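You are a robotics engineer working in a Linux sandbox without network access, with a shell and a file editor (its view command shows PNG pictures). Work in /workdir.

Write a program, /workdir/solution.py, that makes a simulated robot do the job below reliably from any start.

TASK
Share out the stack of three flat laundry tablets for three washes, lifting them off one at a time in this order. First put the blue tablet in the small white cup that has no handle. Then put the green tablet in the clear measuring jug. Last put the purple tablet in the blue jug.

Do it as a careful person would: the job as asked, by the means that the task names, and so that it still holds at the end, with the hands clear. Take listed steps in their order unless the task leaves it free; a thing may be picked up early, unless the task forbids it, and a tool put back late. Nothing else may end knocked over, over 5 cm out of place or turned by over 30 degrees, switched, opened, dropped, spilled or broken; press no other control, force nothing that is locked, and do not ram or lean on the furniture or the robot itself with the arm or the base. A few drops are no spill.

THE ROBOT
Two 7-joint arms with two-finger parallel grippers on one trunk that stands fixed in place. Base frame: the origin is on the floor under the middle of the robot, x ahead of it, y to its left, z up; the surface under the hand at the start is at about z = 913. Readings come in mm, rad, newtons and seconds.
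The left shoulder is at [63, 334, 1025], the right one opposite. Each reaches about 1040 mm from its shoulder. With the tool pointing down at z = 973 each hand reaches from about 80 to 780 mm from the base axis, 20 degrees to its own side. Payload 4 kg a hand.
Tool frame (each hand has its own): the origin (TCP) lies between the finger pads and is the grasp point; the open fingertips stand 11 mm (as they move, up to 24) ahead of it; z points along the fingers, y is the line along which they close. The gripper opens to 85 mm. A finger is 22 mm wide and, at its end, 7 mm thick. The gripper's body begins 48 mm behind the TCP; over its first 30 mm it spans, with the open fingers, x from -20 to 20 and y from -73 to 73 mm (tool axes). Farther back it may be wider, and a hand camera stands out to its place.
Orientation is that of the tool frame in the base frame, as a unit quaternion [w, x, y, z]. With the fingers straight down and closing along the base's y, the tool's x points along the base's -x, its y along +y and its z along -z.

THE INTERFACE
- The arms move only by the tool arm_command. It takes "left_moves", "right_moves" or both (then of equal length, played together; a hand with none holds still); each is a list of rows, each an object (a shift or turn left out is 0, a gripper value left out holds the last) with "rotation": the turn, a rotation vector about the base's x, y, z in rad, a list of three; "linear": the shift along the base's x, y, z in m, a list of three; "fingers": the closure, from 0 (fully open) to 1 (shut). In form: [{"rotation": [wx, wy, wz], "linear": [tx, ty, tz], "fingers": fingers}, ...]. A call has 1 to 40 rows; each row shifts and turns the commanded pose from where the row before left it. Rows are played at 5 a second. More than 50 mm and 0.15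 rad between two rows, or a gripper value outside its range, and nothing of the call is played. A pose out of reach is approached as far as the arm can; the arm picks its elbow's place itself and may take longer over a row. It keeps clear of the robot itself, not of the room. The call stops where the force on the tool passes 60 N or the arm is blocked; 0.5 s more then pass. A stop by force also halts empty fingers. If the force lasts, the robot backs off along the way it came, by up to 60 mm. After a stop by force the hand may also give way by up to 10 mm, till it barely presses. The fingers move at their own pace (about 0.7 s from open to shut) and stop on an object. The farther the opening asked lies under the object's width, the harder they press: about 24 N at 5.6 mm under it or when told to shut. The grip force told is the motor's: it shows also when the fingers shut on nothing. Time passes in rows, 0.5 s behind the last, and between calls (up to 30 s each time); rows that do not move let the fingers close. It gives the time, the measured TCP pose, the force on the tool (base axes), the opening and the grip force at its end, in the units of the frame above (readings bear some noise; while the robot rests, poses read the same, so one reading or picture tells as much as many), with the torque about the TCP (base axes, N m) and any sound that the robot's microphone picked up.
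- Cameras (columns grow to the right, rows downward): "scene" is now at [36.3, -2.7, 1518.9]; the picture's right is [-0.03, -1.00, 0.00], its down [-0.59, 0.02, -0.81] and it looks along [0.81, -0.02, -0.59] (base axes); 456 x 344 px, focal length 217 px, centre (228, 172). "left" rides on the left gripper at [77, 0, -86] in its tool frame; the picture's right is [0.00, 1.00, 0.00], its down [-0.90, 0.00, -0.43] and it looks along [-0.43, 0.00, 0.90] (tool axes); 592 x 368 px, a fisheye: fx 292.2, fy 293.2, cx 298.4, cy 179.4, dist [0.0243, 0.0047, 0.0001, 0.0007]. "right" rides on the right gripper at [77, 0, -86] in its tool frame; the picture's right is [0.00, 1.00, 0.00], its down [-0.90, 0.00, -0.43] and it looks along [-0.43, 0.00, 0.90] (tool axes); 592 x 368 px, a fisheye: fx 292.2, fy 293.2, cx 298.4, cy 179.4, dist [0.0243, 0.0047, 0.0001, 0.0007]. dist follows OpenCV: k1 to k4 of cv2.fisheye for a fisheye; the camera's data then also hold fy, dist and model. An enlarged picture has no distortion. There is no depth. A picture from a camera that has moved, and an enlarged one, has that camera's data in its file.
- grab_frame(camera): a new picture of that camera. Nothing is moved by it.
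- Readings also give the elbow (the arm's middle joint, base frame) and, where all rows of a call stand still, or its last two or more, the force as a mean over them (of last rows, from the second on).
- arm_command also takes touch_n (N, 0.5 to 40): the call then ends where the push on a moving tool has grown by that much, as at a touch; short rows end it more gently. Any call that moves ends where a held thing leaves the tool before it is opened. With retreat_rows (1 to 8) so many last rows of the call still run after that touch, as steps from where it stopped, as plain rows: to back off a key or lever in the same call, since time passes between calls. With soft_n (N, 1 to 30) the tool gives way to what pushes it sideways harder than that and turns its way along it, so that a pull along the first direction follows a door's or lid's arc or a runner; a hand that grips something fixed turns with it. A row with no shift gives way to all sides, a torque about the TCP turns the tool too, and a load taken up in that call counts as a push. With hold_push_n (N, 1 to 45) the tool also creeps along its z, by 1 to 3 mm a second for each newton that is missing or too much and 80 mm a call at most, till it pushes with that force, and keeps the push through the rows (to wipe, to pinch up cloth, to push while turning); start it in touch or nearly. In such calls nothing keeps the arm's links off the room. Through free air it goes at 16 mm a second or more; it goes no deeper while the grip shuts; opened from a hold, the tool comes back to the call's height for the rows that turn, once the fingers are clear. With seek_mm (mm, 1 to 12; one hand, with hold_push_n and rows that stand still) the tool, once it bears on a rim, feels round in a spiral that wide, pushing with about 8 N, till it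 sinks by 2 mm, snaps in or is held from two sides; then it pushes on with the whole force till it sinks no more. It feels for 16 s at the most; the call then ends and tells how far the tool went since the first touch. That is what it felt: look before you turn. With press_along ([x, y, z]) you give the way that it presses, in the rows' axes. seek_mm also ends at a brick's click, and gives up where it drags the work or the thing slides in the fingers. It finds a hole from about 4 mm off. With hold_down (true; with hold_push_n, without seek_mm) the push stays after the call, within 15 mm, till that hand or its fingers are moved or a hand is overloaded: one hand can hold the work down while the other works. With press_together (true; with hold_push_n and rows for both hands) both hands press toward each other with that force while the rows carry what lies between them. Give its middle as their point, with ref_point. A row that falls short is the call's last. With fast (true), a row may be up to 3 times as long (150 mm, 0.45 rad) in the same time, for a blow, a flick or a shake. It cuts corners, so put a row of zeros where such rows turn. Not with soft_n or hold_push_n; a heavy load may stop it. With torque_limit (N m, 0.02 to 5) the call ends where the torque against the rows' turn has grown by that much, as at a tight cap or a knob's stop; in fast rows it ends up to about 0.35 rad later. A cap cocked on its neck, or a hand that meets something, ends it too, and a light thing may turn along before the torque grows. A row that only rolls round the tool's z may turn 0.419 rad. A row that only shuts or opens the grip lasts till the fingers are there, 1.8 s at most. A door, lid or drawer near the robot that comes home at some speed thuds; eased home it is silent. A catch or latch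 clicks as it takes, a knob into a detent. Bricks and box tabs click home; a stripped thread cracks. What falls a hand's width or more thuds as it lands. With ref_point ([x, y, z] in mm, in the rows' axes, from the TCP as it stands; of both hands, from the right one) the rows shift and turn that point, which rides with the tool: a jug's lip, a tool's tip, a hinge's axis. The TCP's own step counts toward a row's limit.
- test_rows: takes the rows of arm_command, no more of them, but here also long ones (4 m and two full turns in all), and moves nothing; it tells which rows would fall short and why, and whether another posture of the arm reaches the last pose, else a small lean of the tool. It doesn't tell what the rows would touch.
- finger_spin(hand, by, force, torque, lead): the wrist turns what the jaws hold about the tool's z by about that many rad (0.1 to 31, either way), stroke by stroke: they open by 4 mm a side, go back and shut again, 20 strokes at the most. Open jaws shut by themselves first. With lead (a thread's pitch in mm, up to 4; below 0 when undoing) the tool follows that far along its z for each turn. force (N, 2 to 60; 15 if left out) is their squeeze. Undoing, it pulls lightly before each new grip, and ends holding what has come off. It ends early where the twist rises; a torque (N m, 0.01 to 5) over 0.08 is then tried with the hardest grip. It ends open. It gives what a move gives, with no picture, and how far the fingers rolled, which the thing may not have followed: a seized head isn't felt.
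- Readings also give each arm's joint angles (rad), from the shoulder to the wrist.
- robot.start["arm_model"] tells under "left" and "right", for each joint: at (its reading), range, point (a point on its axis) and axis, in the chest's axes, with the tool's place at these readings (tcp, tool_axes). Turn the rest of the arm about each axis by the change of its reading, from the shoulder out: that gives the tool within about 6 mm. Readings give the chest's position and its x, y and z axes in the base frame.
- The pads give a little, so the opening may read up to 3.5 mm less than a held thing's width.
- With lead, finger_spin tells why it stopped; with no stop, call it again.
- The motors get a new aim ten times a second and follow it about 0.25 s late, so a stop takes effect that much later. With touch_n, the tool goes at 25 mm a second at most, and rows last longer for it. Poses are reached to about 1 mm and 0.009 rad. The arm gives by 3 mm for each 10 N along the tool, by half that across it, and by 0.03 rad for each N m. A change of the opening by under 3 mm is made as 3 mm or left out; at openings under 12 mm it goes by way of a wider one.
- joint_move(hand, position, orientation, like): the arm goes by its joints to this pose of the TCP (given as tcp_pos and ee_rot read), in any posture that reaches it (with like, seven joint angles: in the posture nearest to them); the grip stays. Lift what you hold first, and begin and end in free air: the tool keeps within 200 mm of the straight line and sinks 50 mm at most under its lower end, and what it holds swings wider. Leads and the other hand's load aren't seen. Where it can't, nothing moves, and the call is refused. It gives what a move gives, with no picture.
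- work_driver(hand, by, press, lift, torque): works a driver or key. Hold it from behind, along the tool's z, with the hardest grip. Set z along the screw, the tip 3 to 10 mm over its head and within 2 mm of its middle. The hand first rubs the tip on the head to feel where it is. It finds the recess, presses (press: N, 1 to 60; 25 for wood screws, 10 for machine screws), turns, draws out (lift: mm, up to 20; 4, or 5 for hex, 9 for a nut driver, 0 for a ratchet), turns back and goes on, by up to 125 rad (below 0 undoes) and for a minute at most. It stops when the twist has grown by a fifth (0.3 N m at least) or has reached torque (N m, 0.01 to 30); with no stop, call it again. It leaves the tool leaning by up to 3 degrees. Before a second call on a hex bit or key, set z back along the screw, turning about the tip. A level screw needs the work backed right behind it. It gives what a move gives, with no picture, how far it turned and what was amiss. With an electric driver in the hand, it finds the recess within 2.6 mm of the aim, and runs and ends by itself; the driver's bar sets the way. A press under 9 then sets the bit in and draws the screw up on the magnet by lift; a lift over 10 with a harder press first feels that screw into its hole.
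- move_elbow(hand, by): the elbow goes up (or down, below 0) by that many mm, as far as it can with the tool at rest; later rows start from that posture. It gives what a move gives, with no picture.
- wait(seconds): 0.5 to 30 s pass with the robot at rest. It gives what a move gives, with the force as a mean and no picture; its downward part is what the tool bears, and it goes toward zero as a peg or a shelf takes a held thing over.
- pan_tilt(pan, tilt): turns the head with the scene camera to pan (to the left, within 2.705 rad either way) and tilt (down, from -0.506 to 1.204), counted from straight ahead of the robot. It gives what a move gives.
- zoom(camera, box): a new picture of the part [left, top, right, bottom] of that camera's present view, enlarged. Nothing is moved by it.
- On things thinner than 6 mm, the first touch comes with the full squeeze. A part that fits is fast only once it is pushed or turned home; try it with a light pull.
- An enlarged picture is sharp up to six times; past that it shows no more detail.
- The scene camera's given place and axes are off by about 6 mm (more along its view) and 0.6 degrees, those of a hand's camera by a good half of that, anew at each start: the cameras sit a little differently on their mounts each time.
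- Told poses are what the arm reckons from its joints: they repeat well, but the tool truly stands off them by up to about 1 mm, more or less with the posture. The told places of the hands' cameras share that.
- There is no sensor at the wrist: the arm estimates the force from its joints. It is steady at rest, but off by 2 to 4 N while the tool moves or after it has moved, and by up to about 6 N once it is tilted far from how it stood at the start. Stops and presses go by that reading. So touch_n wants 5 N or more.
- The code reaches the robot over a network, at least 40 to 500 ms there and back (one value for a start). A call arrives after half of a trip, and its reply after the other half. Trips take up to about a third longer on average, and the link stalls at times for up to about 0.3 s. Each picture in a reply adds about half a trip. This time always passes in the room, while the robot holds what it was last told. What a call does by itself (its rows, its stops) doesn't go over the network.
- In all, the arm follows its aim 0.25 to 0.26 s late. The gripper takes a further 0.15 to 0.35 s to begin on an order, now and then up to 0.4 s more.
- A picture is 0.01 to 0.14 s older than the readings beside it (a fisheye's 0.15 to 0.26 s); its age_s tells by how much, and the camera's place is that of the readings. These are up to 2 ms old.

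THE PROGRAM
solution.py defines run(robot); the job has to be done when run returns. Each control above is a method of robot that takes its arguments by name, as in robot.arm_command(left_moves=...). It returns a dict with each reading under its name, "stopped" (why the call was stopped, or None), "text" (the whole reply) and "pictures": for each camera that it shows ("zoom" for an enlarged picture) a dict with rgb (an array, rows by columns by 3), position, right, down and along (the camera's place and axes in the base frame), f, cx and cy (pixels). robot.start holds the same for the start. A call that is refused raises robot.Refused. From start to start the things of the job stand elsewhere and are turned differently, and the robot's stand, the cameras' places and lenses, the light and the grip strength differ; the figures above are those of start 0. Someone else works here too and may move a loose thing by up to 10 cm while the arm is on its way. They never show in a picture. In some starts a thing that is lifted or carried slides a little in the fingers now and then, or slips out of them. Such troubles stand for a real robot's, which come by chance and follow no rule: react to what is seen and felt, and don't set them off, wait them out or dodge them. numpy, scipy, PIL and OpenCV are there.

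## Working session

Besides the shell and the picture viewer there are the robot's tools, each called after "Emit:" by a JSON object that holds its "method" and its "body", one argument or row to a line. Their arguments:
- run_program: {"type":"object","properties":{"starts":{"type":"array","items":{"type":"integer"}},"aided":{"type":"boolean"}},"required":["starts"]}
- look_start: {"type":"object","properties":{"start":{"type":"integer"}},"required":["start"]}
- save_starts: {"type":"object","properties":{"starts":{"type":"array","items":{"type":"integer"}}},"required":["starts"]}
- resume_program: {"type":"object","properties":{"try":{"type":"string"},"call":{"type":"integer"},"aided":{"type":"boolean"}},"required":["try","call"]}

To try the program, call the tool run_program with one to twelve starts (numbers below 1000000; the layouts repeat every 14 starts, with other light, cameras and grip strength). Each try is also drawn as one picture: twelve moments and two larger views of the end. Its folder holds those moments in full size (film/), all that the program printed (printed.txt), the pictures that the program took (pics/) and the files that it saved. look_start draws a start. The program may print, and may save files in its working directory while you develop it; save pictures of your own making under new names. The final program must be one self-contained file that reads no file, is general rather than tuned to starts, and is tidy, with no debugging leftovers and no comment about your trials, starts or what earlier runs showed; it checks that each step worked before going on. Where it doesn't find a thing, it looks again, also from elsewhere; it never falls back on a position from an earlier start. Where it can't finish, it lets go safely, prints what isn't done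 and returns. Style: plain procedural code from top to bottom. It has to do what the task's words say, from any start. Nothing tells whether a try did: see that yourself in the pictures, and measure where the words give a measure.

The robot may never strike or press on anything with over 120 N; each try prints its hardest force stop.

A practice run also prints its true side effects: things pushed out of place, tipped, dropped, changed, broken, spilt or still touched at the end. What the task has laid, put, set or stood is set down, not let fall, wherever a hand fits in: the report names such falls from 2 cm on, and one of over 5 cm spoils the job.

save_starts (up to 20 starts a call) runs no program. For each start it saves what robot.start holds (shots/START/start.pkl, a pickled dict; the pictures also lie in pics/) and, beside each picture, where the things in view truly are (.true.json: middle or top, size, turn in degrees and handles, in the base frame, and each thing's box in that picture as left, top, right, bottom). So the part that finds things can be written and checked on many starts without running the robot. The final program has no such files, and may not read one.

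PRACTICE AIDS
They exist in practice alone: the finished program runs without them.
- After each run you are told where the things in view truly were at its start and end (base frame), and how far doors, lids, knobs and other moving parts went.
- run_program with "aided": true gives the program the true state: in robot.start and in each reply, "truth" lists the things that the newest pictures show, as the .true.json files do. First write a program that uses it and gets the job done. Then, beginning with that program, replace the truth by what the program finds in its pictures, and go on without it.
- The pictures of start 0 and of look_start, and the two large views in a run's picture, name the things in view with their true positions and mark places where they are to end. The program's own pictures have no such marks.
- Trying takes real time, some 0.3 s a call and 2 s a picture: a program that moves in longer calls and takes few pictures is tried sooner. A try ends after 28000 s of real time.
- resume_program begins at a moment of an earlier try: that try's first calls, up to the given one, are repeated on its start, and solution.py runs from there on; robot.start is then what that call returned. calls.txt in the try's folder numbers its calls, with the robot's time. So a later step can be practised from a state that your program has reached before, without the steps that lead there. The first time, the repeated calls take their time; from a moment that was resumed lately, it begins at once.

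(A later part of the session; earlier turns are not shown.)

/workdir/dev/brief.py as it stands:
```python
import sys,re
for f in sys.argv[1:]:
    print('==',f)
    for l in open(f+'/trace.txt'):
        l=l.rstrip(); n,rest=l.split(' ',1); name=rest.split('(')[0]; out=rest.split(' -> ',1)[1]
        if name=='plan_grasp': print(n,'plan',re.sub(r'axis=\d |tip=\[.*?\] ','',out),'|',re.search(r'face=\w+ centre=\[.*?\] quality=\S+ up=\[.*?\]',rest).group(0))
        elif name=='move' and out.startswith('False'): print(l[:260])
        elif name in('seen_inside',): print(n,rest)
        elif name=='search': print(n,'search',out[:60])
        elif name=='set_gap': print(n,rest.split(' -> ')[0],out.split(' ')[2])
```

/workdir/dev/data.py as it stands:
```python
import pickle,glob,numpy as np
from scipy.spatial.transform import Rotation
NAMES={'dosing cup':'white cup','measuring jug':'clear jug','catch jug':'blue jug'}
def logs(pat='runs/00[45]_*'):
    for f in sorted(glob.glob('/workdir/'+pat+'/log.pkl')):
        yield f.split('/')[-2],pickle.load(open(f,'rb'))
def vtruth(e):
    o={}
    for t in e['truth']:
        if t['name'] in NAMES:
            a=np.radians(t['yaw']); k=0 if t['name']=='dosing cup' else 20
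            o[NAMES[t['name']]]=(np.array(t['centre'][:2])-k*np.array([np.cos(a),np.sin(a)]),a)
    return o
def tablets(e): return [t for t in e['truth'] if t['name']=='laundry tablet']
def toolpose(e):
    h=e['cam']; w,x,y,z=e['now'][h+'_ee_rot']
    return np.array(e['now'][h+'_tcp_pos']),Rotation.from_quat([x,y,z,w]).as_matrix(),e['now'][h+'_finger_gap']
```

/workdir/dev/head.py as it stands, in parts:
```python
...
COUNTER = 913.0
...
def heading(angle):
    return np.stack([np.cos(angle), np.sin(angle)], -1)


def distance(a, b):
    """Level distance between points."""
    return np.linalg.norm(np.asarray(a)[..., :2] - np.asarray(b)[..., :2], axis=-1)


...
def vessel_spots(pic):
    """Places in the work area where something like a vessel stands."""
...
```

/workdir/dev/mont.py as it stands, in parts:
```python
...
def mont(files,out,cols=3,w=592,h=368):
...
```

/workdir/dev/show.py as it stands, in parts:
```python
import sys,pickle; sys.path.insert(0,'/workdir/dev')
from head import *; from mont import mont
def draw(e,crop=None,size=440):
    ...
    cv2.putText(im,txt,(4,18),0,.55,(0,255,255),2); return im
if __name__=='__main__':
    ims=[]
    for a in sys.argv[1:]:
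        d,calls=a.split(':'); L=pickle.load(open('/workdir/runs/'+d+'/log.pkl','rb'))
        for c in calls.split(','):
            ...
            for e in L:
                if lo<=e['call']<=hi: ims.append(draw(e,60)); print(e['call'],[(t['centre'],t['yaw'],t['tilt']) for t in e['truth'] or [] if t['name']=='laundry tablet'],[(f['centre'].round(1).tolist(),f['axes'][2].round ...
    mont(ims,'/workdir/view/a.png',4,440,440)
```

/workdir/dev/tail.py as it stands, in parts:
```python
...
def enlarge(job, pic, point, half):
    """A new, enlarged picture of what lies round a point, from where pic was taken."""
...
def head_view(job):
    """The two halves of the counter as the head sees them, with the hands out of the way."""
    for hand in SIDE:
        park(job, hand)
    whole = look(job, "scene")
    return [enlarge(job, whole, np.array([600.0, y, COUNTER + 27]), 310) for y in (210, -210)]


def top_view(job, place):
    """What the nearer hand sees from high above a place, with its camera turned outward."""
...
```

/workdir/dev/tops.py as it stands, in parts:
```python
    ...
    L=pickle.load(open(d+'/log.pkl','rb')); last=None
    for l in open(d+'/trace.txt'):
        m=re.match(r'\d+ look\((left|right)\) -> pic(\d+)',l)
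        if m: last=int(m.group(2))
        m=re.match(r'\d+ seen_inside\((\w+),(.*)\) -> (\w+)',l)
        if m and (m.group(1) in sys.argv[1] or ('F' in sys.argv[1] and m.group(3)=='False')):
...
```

```bash
cd /workdir && cat > dev/floors.py <<'E'
import sys,pickle,glob,re; sys.path.insert(0,'/workdir/dev')
from show import *
def floors(pats):
    for d in sorted(sum((glob.glob('/workdir/runs/'+a) for a in pats),[])):
        L=pickle.load(open(d+'/log.pkl','rb')); last=None; k=0
        for l in open(d+'/trace.txt'):
            m=re.match(r'\d+ enlarge\(.*,60\) -> pic(\d+)',l)
            if m: last=int(m.group(1))
            m=re.match(r'\d+ seen_inside\((\w+),(.*)\) -> (\w+)',l)
            if m:
                k+=1; e=L[last]; v=e['vessels'][m.group(2)]['place']
                T=[t for t in e['truth'] or [] if t['name']=='laundry tablet' and distance(t['centre'],v)<45]
                yield dict(run=d[-3:],k=k,colour=m.group(1),name=m.group(2),said=m.group(3),e=e,place=v,T=T)
if __name__=='__main__':
    ims=[]
    for f in floors(sys.argv[1:]):
        e=f['e']; e2=dict(e,pic=dict(e['pic'],rgb=(255*(e['pic']['rgb']/255)**0.6).astype(np.uint8)))
        im=draw(e2,None,480); im=im[:,90:390].copy()
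        cv2.putText(im,'%s %s %s %s'%(f['run'],f['said'],[t['tilt'] for t in f['T']],[round(float(x[2]['quality']),2) for x in e.get('fits',[])]),(4,290),0,.5,(0,255,0),2); ims.append(im)
    mont(ims[:36],'/workdir/view/a.png',6,300,300)
E
python3 dev/floors.py '011*'
```

```text
(no output)
```

View /workdir/view/a.png

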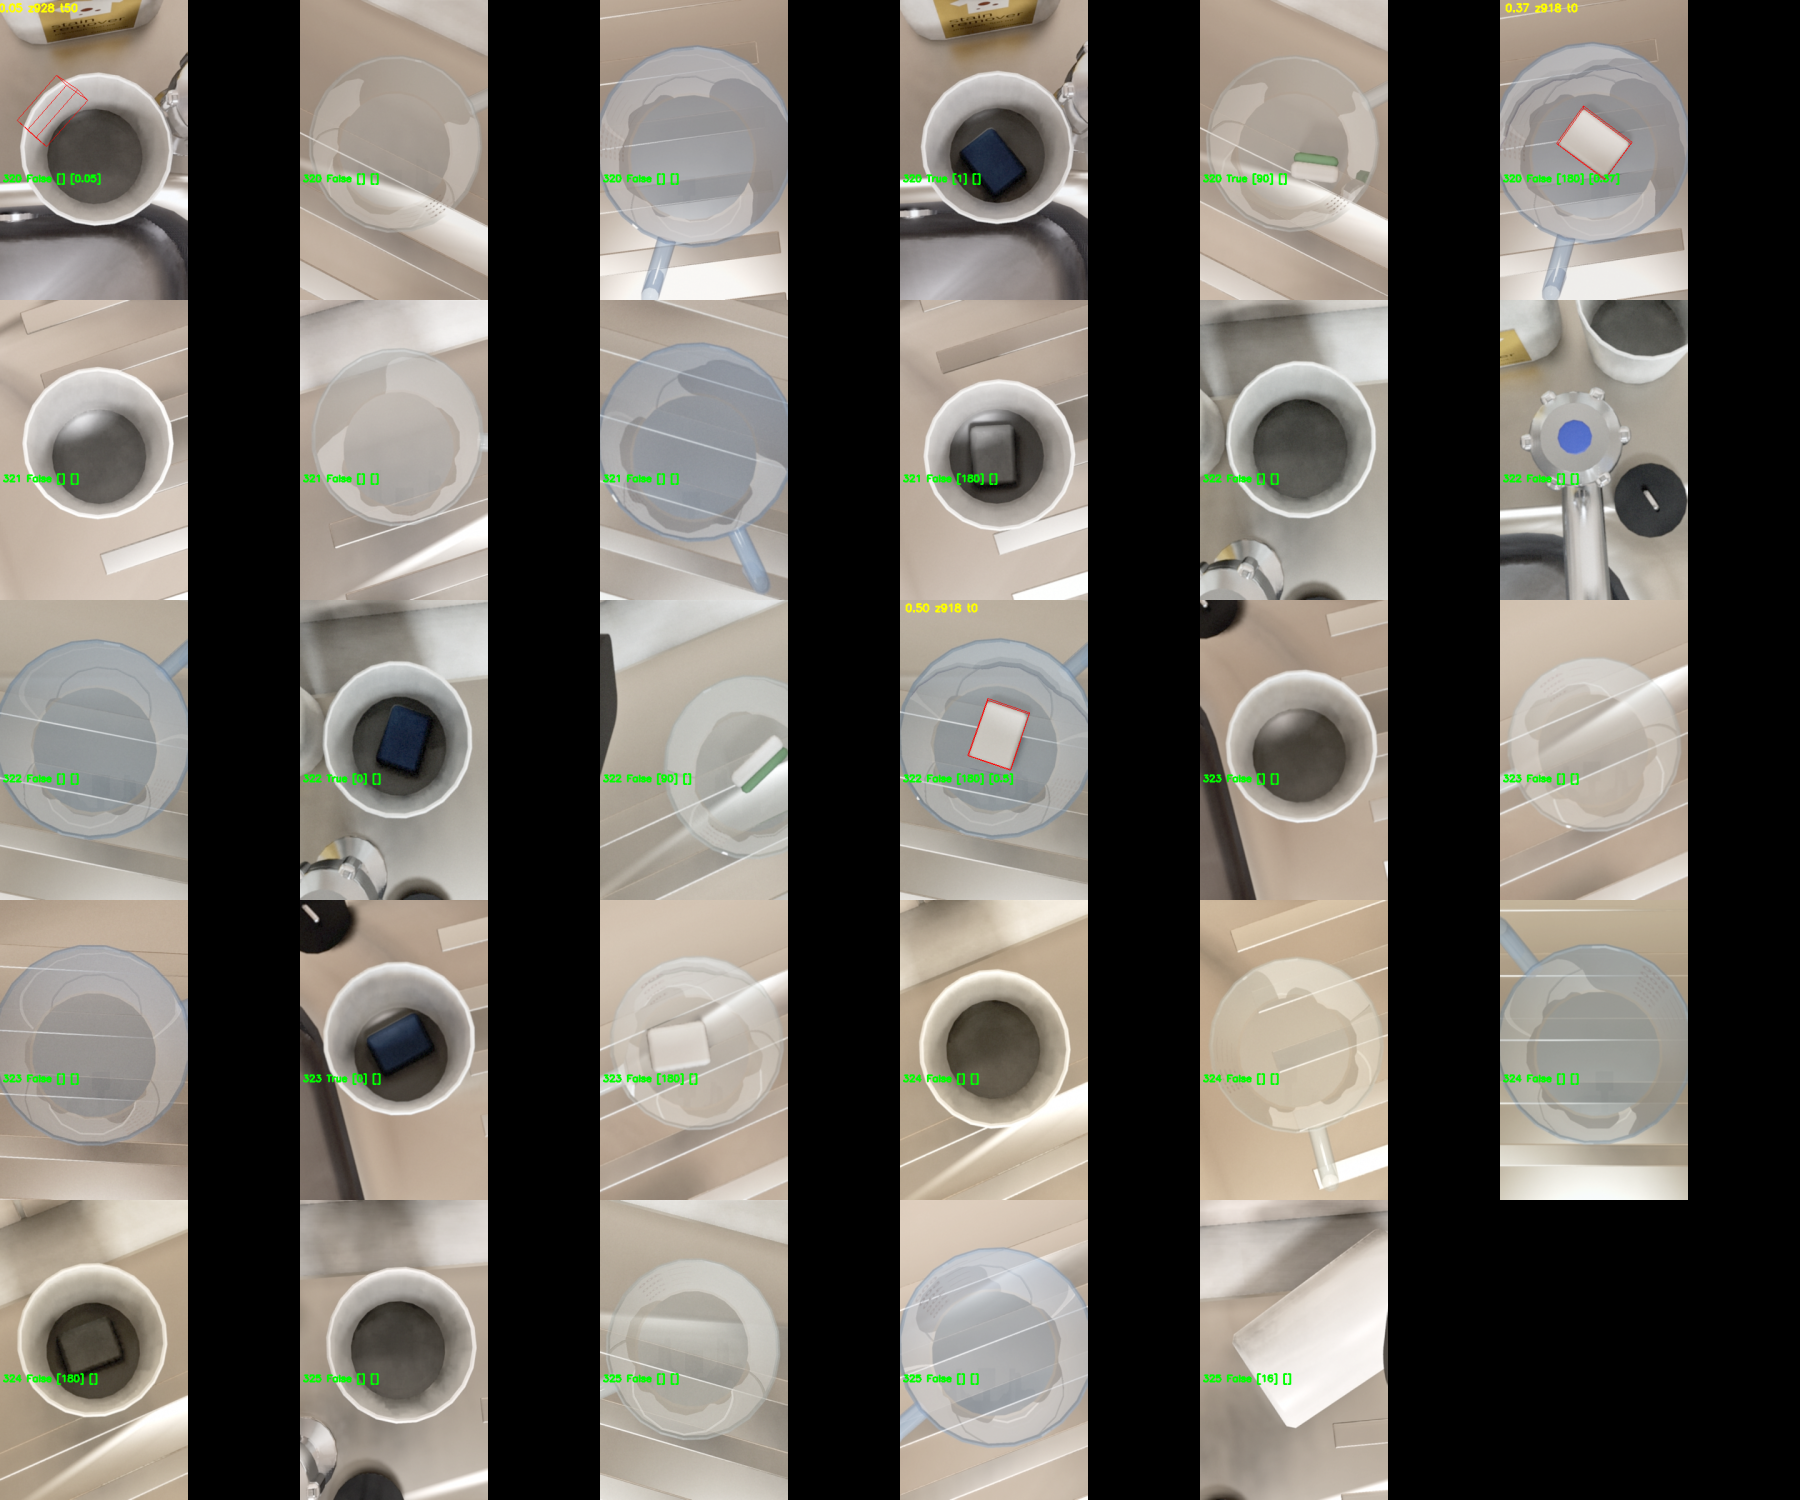

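View /workdir/runs/011_start322/film.png

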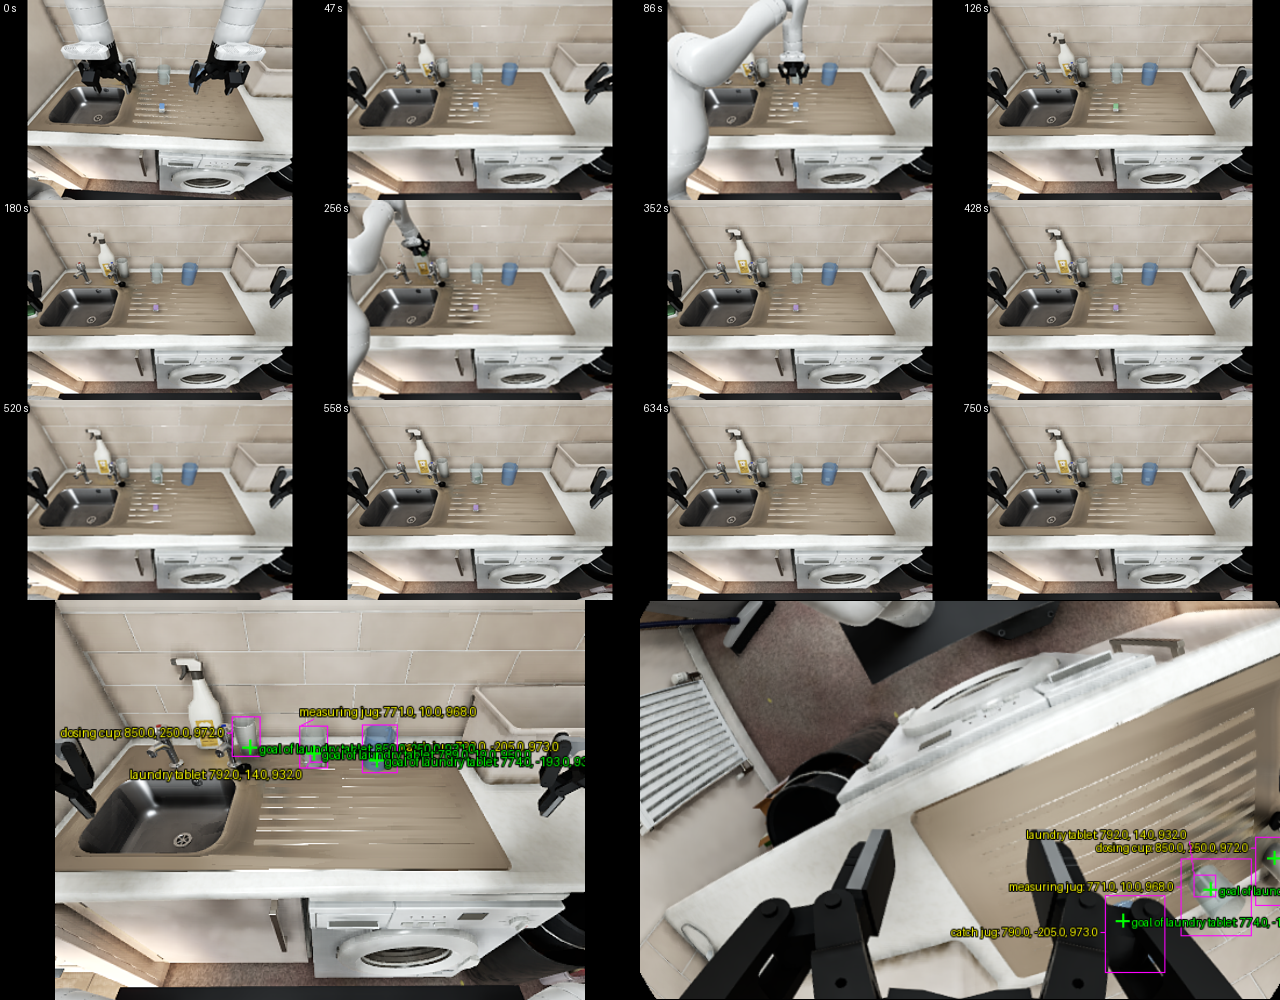

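```bash
cd /workdir && grep -E "fit_vessel|follow_vessel|seen_inside|put_in" runs/011_start322/trace.txt | cut -c1-120 | head -60
```

```text
7 fit_vessel(pic3,white cup,arr) -> ([857.5, 254.0],0.71)
7 fit_vessel(pic3,clear jug,arr) -> ([860.2, 258.9],0.33)
7 fit_vessel(pic3,blue jug,arr) -> ([865.4, 258.3],0.30)
8 fit_vessel(pic4,white cup,arr) -> ([796.4, -184.2],0.35)
8 fit_vessel(pic4,clear jug,arr) -> ([804.8, -192.7],0.31)
8 fit_vessel(pic4,blue jug,arr) -> ([782.1, -192.3],0.77)
9 fit_vessel(pic5,white cup,arr) -> ([792.1, 22.3],0.28)
9 fit_vessel(pic5,clear jug,arr) -> ([795.8, 21.0],0.44)
9 fit_vessel(pic5,blue jug,arr) -> ([786.8, 25.4],0.17)
10 fit_vessel(pic6,white cup,arr) -> ([785.4, 319.6],0.24)
10 fit_vessel(pic6,clear jug,arr) -> ([786.1, 312.5],0.30)
10 fit_vessel(pic6,blue jug,arr) -> ([785.0, 306.3],0.24)
11 fit_vessel(pic7,white cup,arr) -> ([755.4, 385.6],0.17)
11 fit_vessel(pic7,clear jug,arr) -> ([749.4, 390.0],0.15)
11 fit_vessel(pic7,blue jug,arr) -> ([753.4, 397.5],0.16)
12 fit_vessel(pic8,white cup,arr) -> ([633.9, -156.1],0.22)
12 fit_vessel(pic8,clear jug,arr) -> ([649.0, -165.2],0.14)
12 fit_vessel(pic8,blue jug,arr) -> ([632.3, -170.0],0.13)
13 fit_vessel(pic9,white cup,arr) -> ([687.1, -92.3],0.15)
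13 fit_vessel(pic9,clear jug,arr) -> ([691.0, -85.8],0.17)
13 fit_vessel(pic9,blue jug,arr) -> ([671.8, -76.4],0.14)
14 fit_vessel(pic10,white cup,arr) -> ([687.3, -248.4],0.16)
14 fit_vessel(pic10,clear jug,arr) -> ([692.1, -257.5],0.18)
14 fit_vessel(pic10,blue jug,arr) -> ([718.4, -272.5],0.15)
16 fit_vessel(pic11,white cup,arr) -> ([851.4, 248.8],0.46)
16 follow_vessel(pic11,white cup,25) -> 8.03
17 fit_vessel(pic12,white cup,arr) -> ([762.5, -190.0],0.32)
17 fit_vessel(pic12,clear jug,arr) -> ([768.3, -190.0],0.39)
17 fit_vessel(pic12,blue jug,arr) -> ([772.5, -196.9],0.83)
18 fit_vessel(pic13,white cup,arr) -> ([870.4, 326.9],0.39)
18 fit_vessel(pic13,clear jug,arr) -> ([874.2, 336.4],0.37)
18 fit_vessel(pic13,blue jug,arr) -> ([877.3, 329.8],0.29)
19 fit_vessel(pic14,white cup,arr) -> ([801.6, 288.3],0.47)
19 fit_vessel(pic14,clear jug,arr) -> ([796.3, 304.4],0.53)
19 fit_vessel(pic14,blue jug,arr) -> ([777.5, 290.0],0.41)
20 fit_vessel(pic15,white cup,arr) -> ([784.8, -83.1],0.25)
20 fit_vessel(pic15,clear jug,arr) -> ([777.5, -95.0],0.20)
20 fit_vessel(pic15,blue jug,arr) -> ([772.5, -98.8],0.20)
21 fit_vessel(pic16,white cup,arr) -> ([794.6, 15.9],0.29)
21 fit_vessel(pic16,clear jug,arr) -> ([788.7, 18.8],0.37)
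21 fit_vessel(pic16,blue jug,arr) -> ([783.1, 26.0],0.22)
27 fit_vessel(pic20,white cup,arr) -> ([851.4, 248.8],0.40)
27 follow_vessel(pic20,white cup,25) -> 0.00
27 fit_vessel(pic20,clear jug,arr) -> ([773.8, 278.9],0.46)
27 follow_vessel(pic20,clear jug,25) -> 34.05
28 seen_inside(blue,white cup) -> False
30 fit_vessel(pic22,white cup,arr) -> ([851.2, 246.7],0.80)
30 follow_vessel(pic22,white cup,25) -> 2.13
30 fit_vessel(pic22,clear jug,arr) -> ([786.3, 283.5],0.25)
30 follow_vessel(pic22,clear jug,25) -> None
31 seen_inside(green,clear jug) -> False
34 fit_vessel(pic24,blue jug,arr) -> ([774.6, -193.7],0.50)
34 follow_vessel(pic24,blue jug,25) -> 3.88
35 seen_inside(purple,blue jug) -> False
40 fit_vessel(pic29,white cup,arr) -> ([857.5, 254.0],0.71)
40 fit_vessel(pic29,clear jug,arr) -> ([865.0, 260.2],0.32)
40 fit_vessel(pic29,blue jug,arr) -> ([865.6, 256.4],0.30)
41 fit_vessel(pic30,white cup,arr) -> ([796.9, -184.6],0.35)
41 fit_vessel(pic30,clear jug,arr) -> ([804.8, -192.7],0.30)
41 fit_vessel(pic30,blue jug,arr) -> ([782.5, -192.5],0.78)
```

```bash
cd /workdir && cat > /tmp/v.py <<'E'
import sys,pickle; sys.path.insert(0,'/workdir/dev')
from show import *
L=pickle.load(open('/workdir/runs/011_start322/log.pkl','rb'))
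ims=[]
for i in (1,5,11,14,16,3):
    im=L[i]['pic']['rgb'][...,::-1].copy(); cv2.putText(im,str(i),(4,18),0,.6,(0,0,255),2); ims.append(im)
mont(ims,'/workdir/view/a.png',3,592,400)
E
python3 /tmp/v.py; grep -E "fit_vessel" runs/*/trace.txt | python3 -c "
import sys,re,collections
best=collections.defaultdict(list)
L=[l for l in sys.stdin]
cur={}
for l in L:
    m=re.match(r'runs/(\S+)/trace.txt:(\d+) fit_vessel\(pic(\d+),(.*),arr\) -> \(\[(.*), (.*)\],(.*)\)',l)
    cur.setdefault((m.group(1),m.group(3)),[]).append((float(m.group(7)),m.group(4)))
for (r,p),v in cur.items():
    if len(v)==3 and len({n for _,n in v})==3:
        s,n=max(v)
        if s>0.36: best[r,n].append(s)
for r in sorted({r for r,_ in best}): print(r,' | '.join('%s %.2f-%.2f'%(n,min(best[r,n]),max(best[r,n])) for n in ('white cup','clear jug','blue jug')))
"
```

```text
009_start300 white cup 0.81-0.81 | clear jug 0.66-0.69 | blue jug 0.83-0.84
009_start301 white cup 0.79-0.82 | clear jug 0.58-0.60 | blue jug 0.85-0.87
010_start310 white cup 0.82-0.84 | clear jug 0.68-0.71 | blue jug 0.86-0.88
010_start311 white cup 0.81-0.83 | clear jug 0.71-0.73 | blue jug 0.86-0.86
010_start312 white cup 0.79-0.81 | clear jug 0.63-0.65 | blue jug 0.87-0.88
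010_start313 white cup 0.73-0.77 | clear jug 0.67-0.69 | blue jug 0.87-0.88
010_start314 white cup 0.85-0.86 | clear jug 0.81-0.82 | blue jug 0.89-0.90
010_start315 white cup 0.37-0.59 | clear jug 0.37-0.74 | blue jug 0.41-0.93
011_start320 white cup 0.65-0.78 | clear jug 0.63-0.66 | blue jug 0.85-0.87
011_start321 white cup 0.77-0.79 | clear jug 0.54-0.60 | blue jug 0.81-0.81
011_start322 white cup 0.38-0.82 | clear jug 0.37-0.62 | blue jug 0.40-0.85
011_start323 white cup 0.84-0.85 | clear jug 0.74-0.75 | blue jug 0.86-0.87
011_start324 white cup 0.76-0.77 | clear jug 0.60-0.60 | blue jug 0.84-0.85
011_start325 white cup 0.53-0.78 | clear jug 0.50-0.82 | blue jug 0.43-0.78
```

View /workdir/view/a.png

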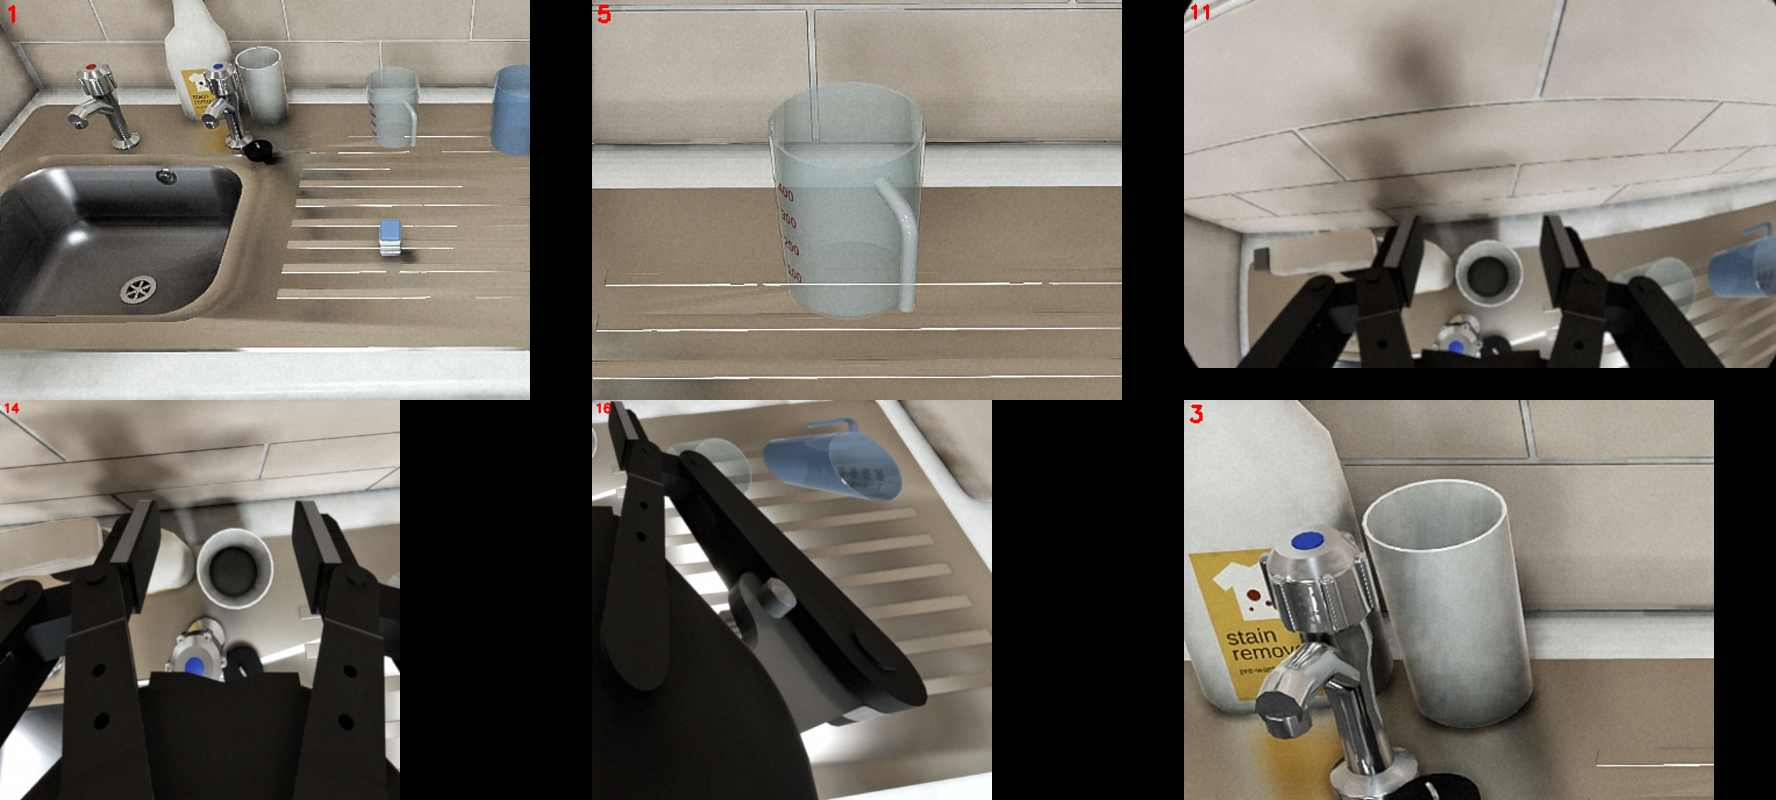

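```bash
cd /workdir && python3 - <<'E'
import sys; sys.path.insert(0,'dev')
from data import *
import collections
for n,L in logs('runs/00[456]_*'):
    c=collections.Counter((e.get('cam'),e.get('tag'),e['pic']['rgb'].shape[:2],'dist' in e['pic']) for e in L)
    print(n,dict(c) if n in('004_start0','006_start100') else len(L)); 
print(L[0].keys())
E
nproc; ls shots | wc -l; ls dev
```

```text
004_start0 {('left', 'start', (368, 592), True): 1, ('right', 'start', (368, 592), True): 1, ('scene', 'survey', (344, 456), False): 1, ('scene', 'tile', (344, 456), False): 2, ('left', 'hover0', (368, 592), True): 1, ('left', 'low0', (368, 592), True): 1, ('left', 'lowzoom0', (592, 592), False): 1, ('left', 'around0', (368, 592), True): 1, ('left', 'held0', (368, 592), True): 1, ('left', 'over0', (368, 592), True): 1, ('left', 'near0', (368, 592), True): 1, ('left', 'in0', (368, 592), True): 1, ('left', 'done0', (368, 592), True): 1, ('left', 'hover1', (368, 592), True): 1, ('left', 'low1', (368, 592), True): 1, ('left', 'around1', (368, 592), True): 1, ('left', 'held1', (368, 592), True): 1, ('left', 'over1', (368, 592), True): 1, ('left', 'near1', (368, 592), True): 1, ('left', 'in1', (368, 592), True): 1, ('left', 'done1', (368, 592), True): 1, ('right', 'hover2', (368, 592), True): 1, ('right', 'low2', (368, 592), True): 1, ('right', 'lowzoom2', (592, 592), False): 1, ('right', 'around2', (368, 592), True): 1, ('right', 'held2', (368, 592), True): 1, ('right', 'over2', (368, 592), True): 1, ('right', 'near2', (368, 592), True): 1, ('right', 'in2', (368, 592), True): 1, ('right', 'done2', (368, 592), True): 1, ('scene', 'end', (344, 456), False): 1}
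004_start10 32
004_start11 35
004_start12 32
005_start1 32
005_start13 32
005_start2 35
005_start3 32
005_start4 32
005_start5 32
005_start6 32
005_start7 32
005_start8 35
005_start9 32
006_start100 {('scene', 'survey', (344, 456), False): 1, ('scene', 'tile', (344, 456), False): 2, ('scene', 'vzoom', (344, 456), False): 3, ('scene', 'wide0', (344, 456), False): 4, ('scene', 'zoom0', (344, 456), False): 3, ('left', 'hover0', (368, 592), True): 3, ('left', 'low0', (368, 592), True): 3, ('left', 'around0', (368, 592), True): 3}
006_start101 39
006_start102 17
006_start103 17
dict_keys(['tag', 'cam', 'pic', 'truth', 'now'])
2
54
base.py
brief.py
build.sh
data.py
e1.py
e2.py
e3.py
e4.py
floors.py
harness.py
head.py
head_v1.py
mont.py
show.py
tail.py
tail_v1.py
tops.py
vis0.py
vis1.py
```

```bash
cd /workdir && df -h . | tail -1; python3 dev/brief.py runs/011_start323 | cut -c1-220 | head -50; grep -h "fit_tablet.*white" runs/011*/trace.txt | sed 's/.*-> //' | awk '{print}' | sed 's/{face=white //' | sort -t= -k3 -r | head -30
```

```text
/dev/vda        252G  4.3G   77G   6% /
== runs/011_start323
15 seen_inside(blue,white cup) -> False
18 seen_inside(green,clear jug) -> False
22 seen_inside(purple,blue jug) -> False
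33 search {face=blue centre=[486.5, 18.6, 940.5] quality=1.00 up=[0.0,
33 plan {hand=left width=30.00 yaw=0.00 lean=[0.0, 0.0] cost=1.76} | face=blue centre=[486.5, 18.6, 940.5] quality=1.00 up=[0.0, 0.0, 1.0]
36 plan {hand=left width=30.00 yaw=0.01 lean=[0.0, 0.0] cost=1.76} | face=blue centre=[483.6, 20.9, 940.5] quality=1.00 up=[0.0, 0.0, 1.0]
41 set_gap(left,25.00) 30.0
49 set_gap(left,38.00) 38.4
51 set_gap(left,25.00) 25.2
56 seen_inside(blue,white cup) -> True
67 search {face=green centre=[486.0, 18.7, 929.5] quality=1.00 up=[0.0
67 plan {hand=left width=30.00 yaw=0.00 lean=[0.0, 0.0] cost=1.93} | face=green centre=[486.0, 18.7, 929.5] quality=1.00 up=[0.0, 0.0, 1.0]
70 plan {hand=left width=30.00 yaw=0.01 lean=[0.0, 0.0] cost=1.93} | face=green centre=[486.1, 20.5, 918.5] quality=1.00 up=[0.0, 0.0, 1.0]
75 set_gap(left,25.00) 30.0
83 set_gap(left,38.00) 37.9
85 set_gap(left,25.00) 25.2
90 seen_inside(green,clear jug) -> False
127 search {face=white centre=[369.1, -155.7, 929.0] quality=0.74 up=[-
127 plan {hand=left width=40.00 yaw=1.89 lean=[-0.0, 0.0] cost=2.40} | face=white centre=[369.1, -155.7, 929.0] quality=0.74 up=[-0.0, 0.94, 0.34]
161 search {face=white centre=[446.1, 155.3, 928.0] quality=0.91 up=[0.
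161 plan {hand=left width=40.00 yaw=0.04 lean=[0.0, 0.0] cost=2.33} | face=white centre=[446.1, 155.3, 928.0] quality=0.91 up=[0.0, 0.77, 0.64]
205 search {face=white centre=[365.7, -154.6, 929.0] quality=0.71 up=[-
205 plan {hand=left width=40.00 yaw=1.88 lean=[-0.0, 0.0] cost=2.40} | face=white centre=[365.7, -154.6, 929.0] quality=0.71 up=[-0.0, 0.94, 0.34]
239 search {face=white centre=[446.3, 154.3, 928.0] quality=0.96 up=[0.
239 plan {hand=left width=40.00 yaw=0.01 lean=[0.0, 0.0] cost=2.32} | face=white centre=[446.3, 154.3, 928.0] quality=0.96 up=[0.0, 0.77, 0.64]
275 search {face=white centre=[446.5, 155.7, 928.0] quality=0.71 up=[0.
275 plan {hand=left width=40.00 yaw=0.06 lean=[0.0, 0.0] cost=2.33} | face=white centre=[446.5, 155.7, 928.0] quality=0.71 up=[0.0, 0.77, 0.64]
312 search {face=white centre=[446.5, 154.0, 928.0] quality=0.98 up=[0.
312 plan {hand=left width=40.00 yaw=0.01 lean=[0.0, 0.0] cost=2.32} | face=white centre=[446.5, 154.0, 928.0] quality=0.98 up=[0.0, 0.77, 0.64]
357 search {face=white centre=[370.9, -157.4, 929.0] quality=0.75 up=[0
357 plan {hand=left width=40.00 yaw=1.89 lean=[-0.0, 0.0] cost=2.40} | face=white centre=[370.9, -157.4, 929.0] quality=0.75 up=[0.0, 0.94, 0.34]
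centre=[446.5, 154.0, 928.0] quality=0.98 up=[0.0, 0.77, 0.64] x=[0.01, -1.0]}
centre=[446.3, 154.3, 928.0] quality=0.96 up=[0.0, 0.77, 0.64] x=[0.01, -1.0]}
centre=[446.1, 155.3, 928.0] quality=0.91 up=[0.0, 0.77, 0.64] x=[0.04, -1.0]}
centre=[370.9, -157.4, 929.0] quality=0.75 up=[0.0, 0.94, 0.34] x=[0.95, 0.32]}
centre=[369.1, -155.7, 929.0] quality=0.74 up=[-0.0, 0.94, 0.34] x=[0.95, 0.32]}
centre=[446.5, 155.7, 928.0] quality=0.71 up=[0.0, 0.77, 0.64] x=[0.06, -1.0]}
centre=[365.7, -154.6, 929.0] quality=0.71 up=[-0.0, 0.94, 0.34] x=[0.95, 0.3]}
centre=[445.6, -207.5, 933.7] quality=0.67 up=[-0.94, 0.0, 0.34] x=[-0.33, -0.1]}
centre=[533.6, 214.9, 928.0] quality=0.63 up=[0.0, 1.0, 0.0] x=[1.0, -0.01]}
centre=[434.6, 402.9, 928.0] quality=0.63 up=[0.0, 0.77, 0.64] x=[0.81, -0.58]}
centre=[435.3, 399.0, 928.0] quality=0.62 up=[0.0, 0.77, 0.64] x=[0.81, -0.59]}
centre=[439.2, 403.2, 928.0] quality=0.62 up=[0.0, 0.77, 0.64] x=[0.81, -0.58]}
centre=[436.6, 397.0, 928.0] quality=0.62 up=[0.0, 0.77, 0.64] x=[0.81, -0.58]}
centre=[305.4, 426.3, 928.0] quality=0.62 up=[0.0, 0.77, 0.64] x=[0.73, -0.69]}
centre=[438.3, 403.3, 928.0] quality=0.62 up=[-0.0, 0.77, 0.64] x=[0.81, -0.58]}
centre=[436.7, 403.0, 928.0] quality=0.62 up=[-0.0, 0.77, 0.64] x=[0.81, -0.58]}
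centre=[436.6, 402.5, 928.0] quality=0.62 up=[-0.0, 0.77, 0.64] x=[0.81, -0.58]}
centre=[435.5, 383.7, 928.0] quality=0.62 up=[-0.0, 0.77, 0.64] x=[0.73, -0.69]}
centre=[799.7, -138.4, 929.0] quality=0.61 up=[0.0, 0.94, 0.34] x=[-0.74, -0.67]}
centre=[406.8, 159.1, 933.7] quality=0.61 up=[-0.94, 0.0, 0.34] x=[-0.32, -0.13]}
centre=[399.0, 153.2, 929.0] quality=0.61 up=[-0.0, 0.94, 0.34] x=[-0.0, -1.0]}
centre=[352.6, -160.3, 928.0] quality=0.58 up=[0.0, 0.77, 0.64] x=[-0.01, 1.0]}
centre=[684.3, 487.4, 929.0] quality=0.58 up=[-0.0, 0.94, 0.34] x=[0.93, -0.37]}
centre=[750.1, -341.6, 929.0] quality=0.58 up=[-0.0, 0.94, 0.34] x=[-0.84, -0.54]}
centre=[866.4, 223.4, 929.0] quality=0.57 up=[0.0, 0.94, 0.34] x=[0.84, -0.54]}
centre=[719.9, 236.9, 929.0] quality=0.57 up=[0.0, 0.94, 0.34] x=[0.73, -0.68]}
centre=[680.2, -213.8, 929.0] quality=0.57 up=[0.0, 0.94, 0.34] x=[-0.71, -0.71]}
centre=[505.8, 277.3, 931.9] quality=0.57 up=[-0.77, 0.0, 0.64] x=[-0.12, 0.63]}
centre=[692.8, -59.8, 929.0] quality=0.56 up=[0.0, 0.94, 0.34] x=[0.98, -0.19]}
centre=[599.6, 369.8, 929.0] quality=0.56 up=[0.0, 0.94, 0.34] x=[0.82, -0.57]}
```

```bash
cd /workdir && cat > dev/collect.py <<'E'

import pickle
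def run(robot):
    job = SimpleNamespace(robot=robot, now=dict(robot.start), mounts={}, vessels={}, others=[], load=None, astray=False)
    LOG = []
    def keep(tag, pic, spot=None): LOG.append(dict(tag=tag, pic={k: v for k, v in pic.items() if k != "whole"}, spot=spot, truth=TRUTH, now={k: v for k, v in job.now.items() if k not in ("pictures", "truth", "text", "arm_model")}))
    job.now.update(robot.pan_tilt(pan=0.0, tilt=0.8))
    pics = head_view(job)
    TRUTH = robot.grab_frame(camera="scene")["truth"]
    def zooms(tag, pics, count):
        tried = []
        for pic in pics:
            keep(tag, pic)
            for spot in vessel_spots(pic)[:count]:
                if all(distance(spot, old) > 30 for old in tried):
                    tried.append(spot); keep(tag + "zoom", enlarge(job, pic, np.append(spot, COUNTER + 60), 120), spot)
    zooms("head", pics, 4)
    for t in TRUTH:
        name = {'dosing cup': 'white cup', 'measuring jug': 'clear jug', 'catch jug': 'blue jug'}.get(t["name"])
        if name:
            place = np.array(t["centre"][:2]) - (0 if name == "white cup" else 20) * heading(np.radians(t["yaw"]))
            (pic,) = top_view(job, place)
            keep("floor " + name, enlarge(job, pic, np.append(place, COUNTER + 11), 60), place)
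            zooms("top", [pic], 3)
    pickle.dump(LOG, open("log.pkl", "wb"))
E
cat dev/head.py dev/tail.py dev/collect.py > solution.py
```

```text
(no output)
```

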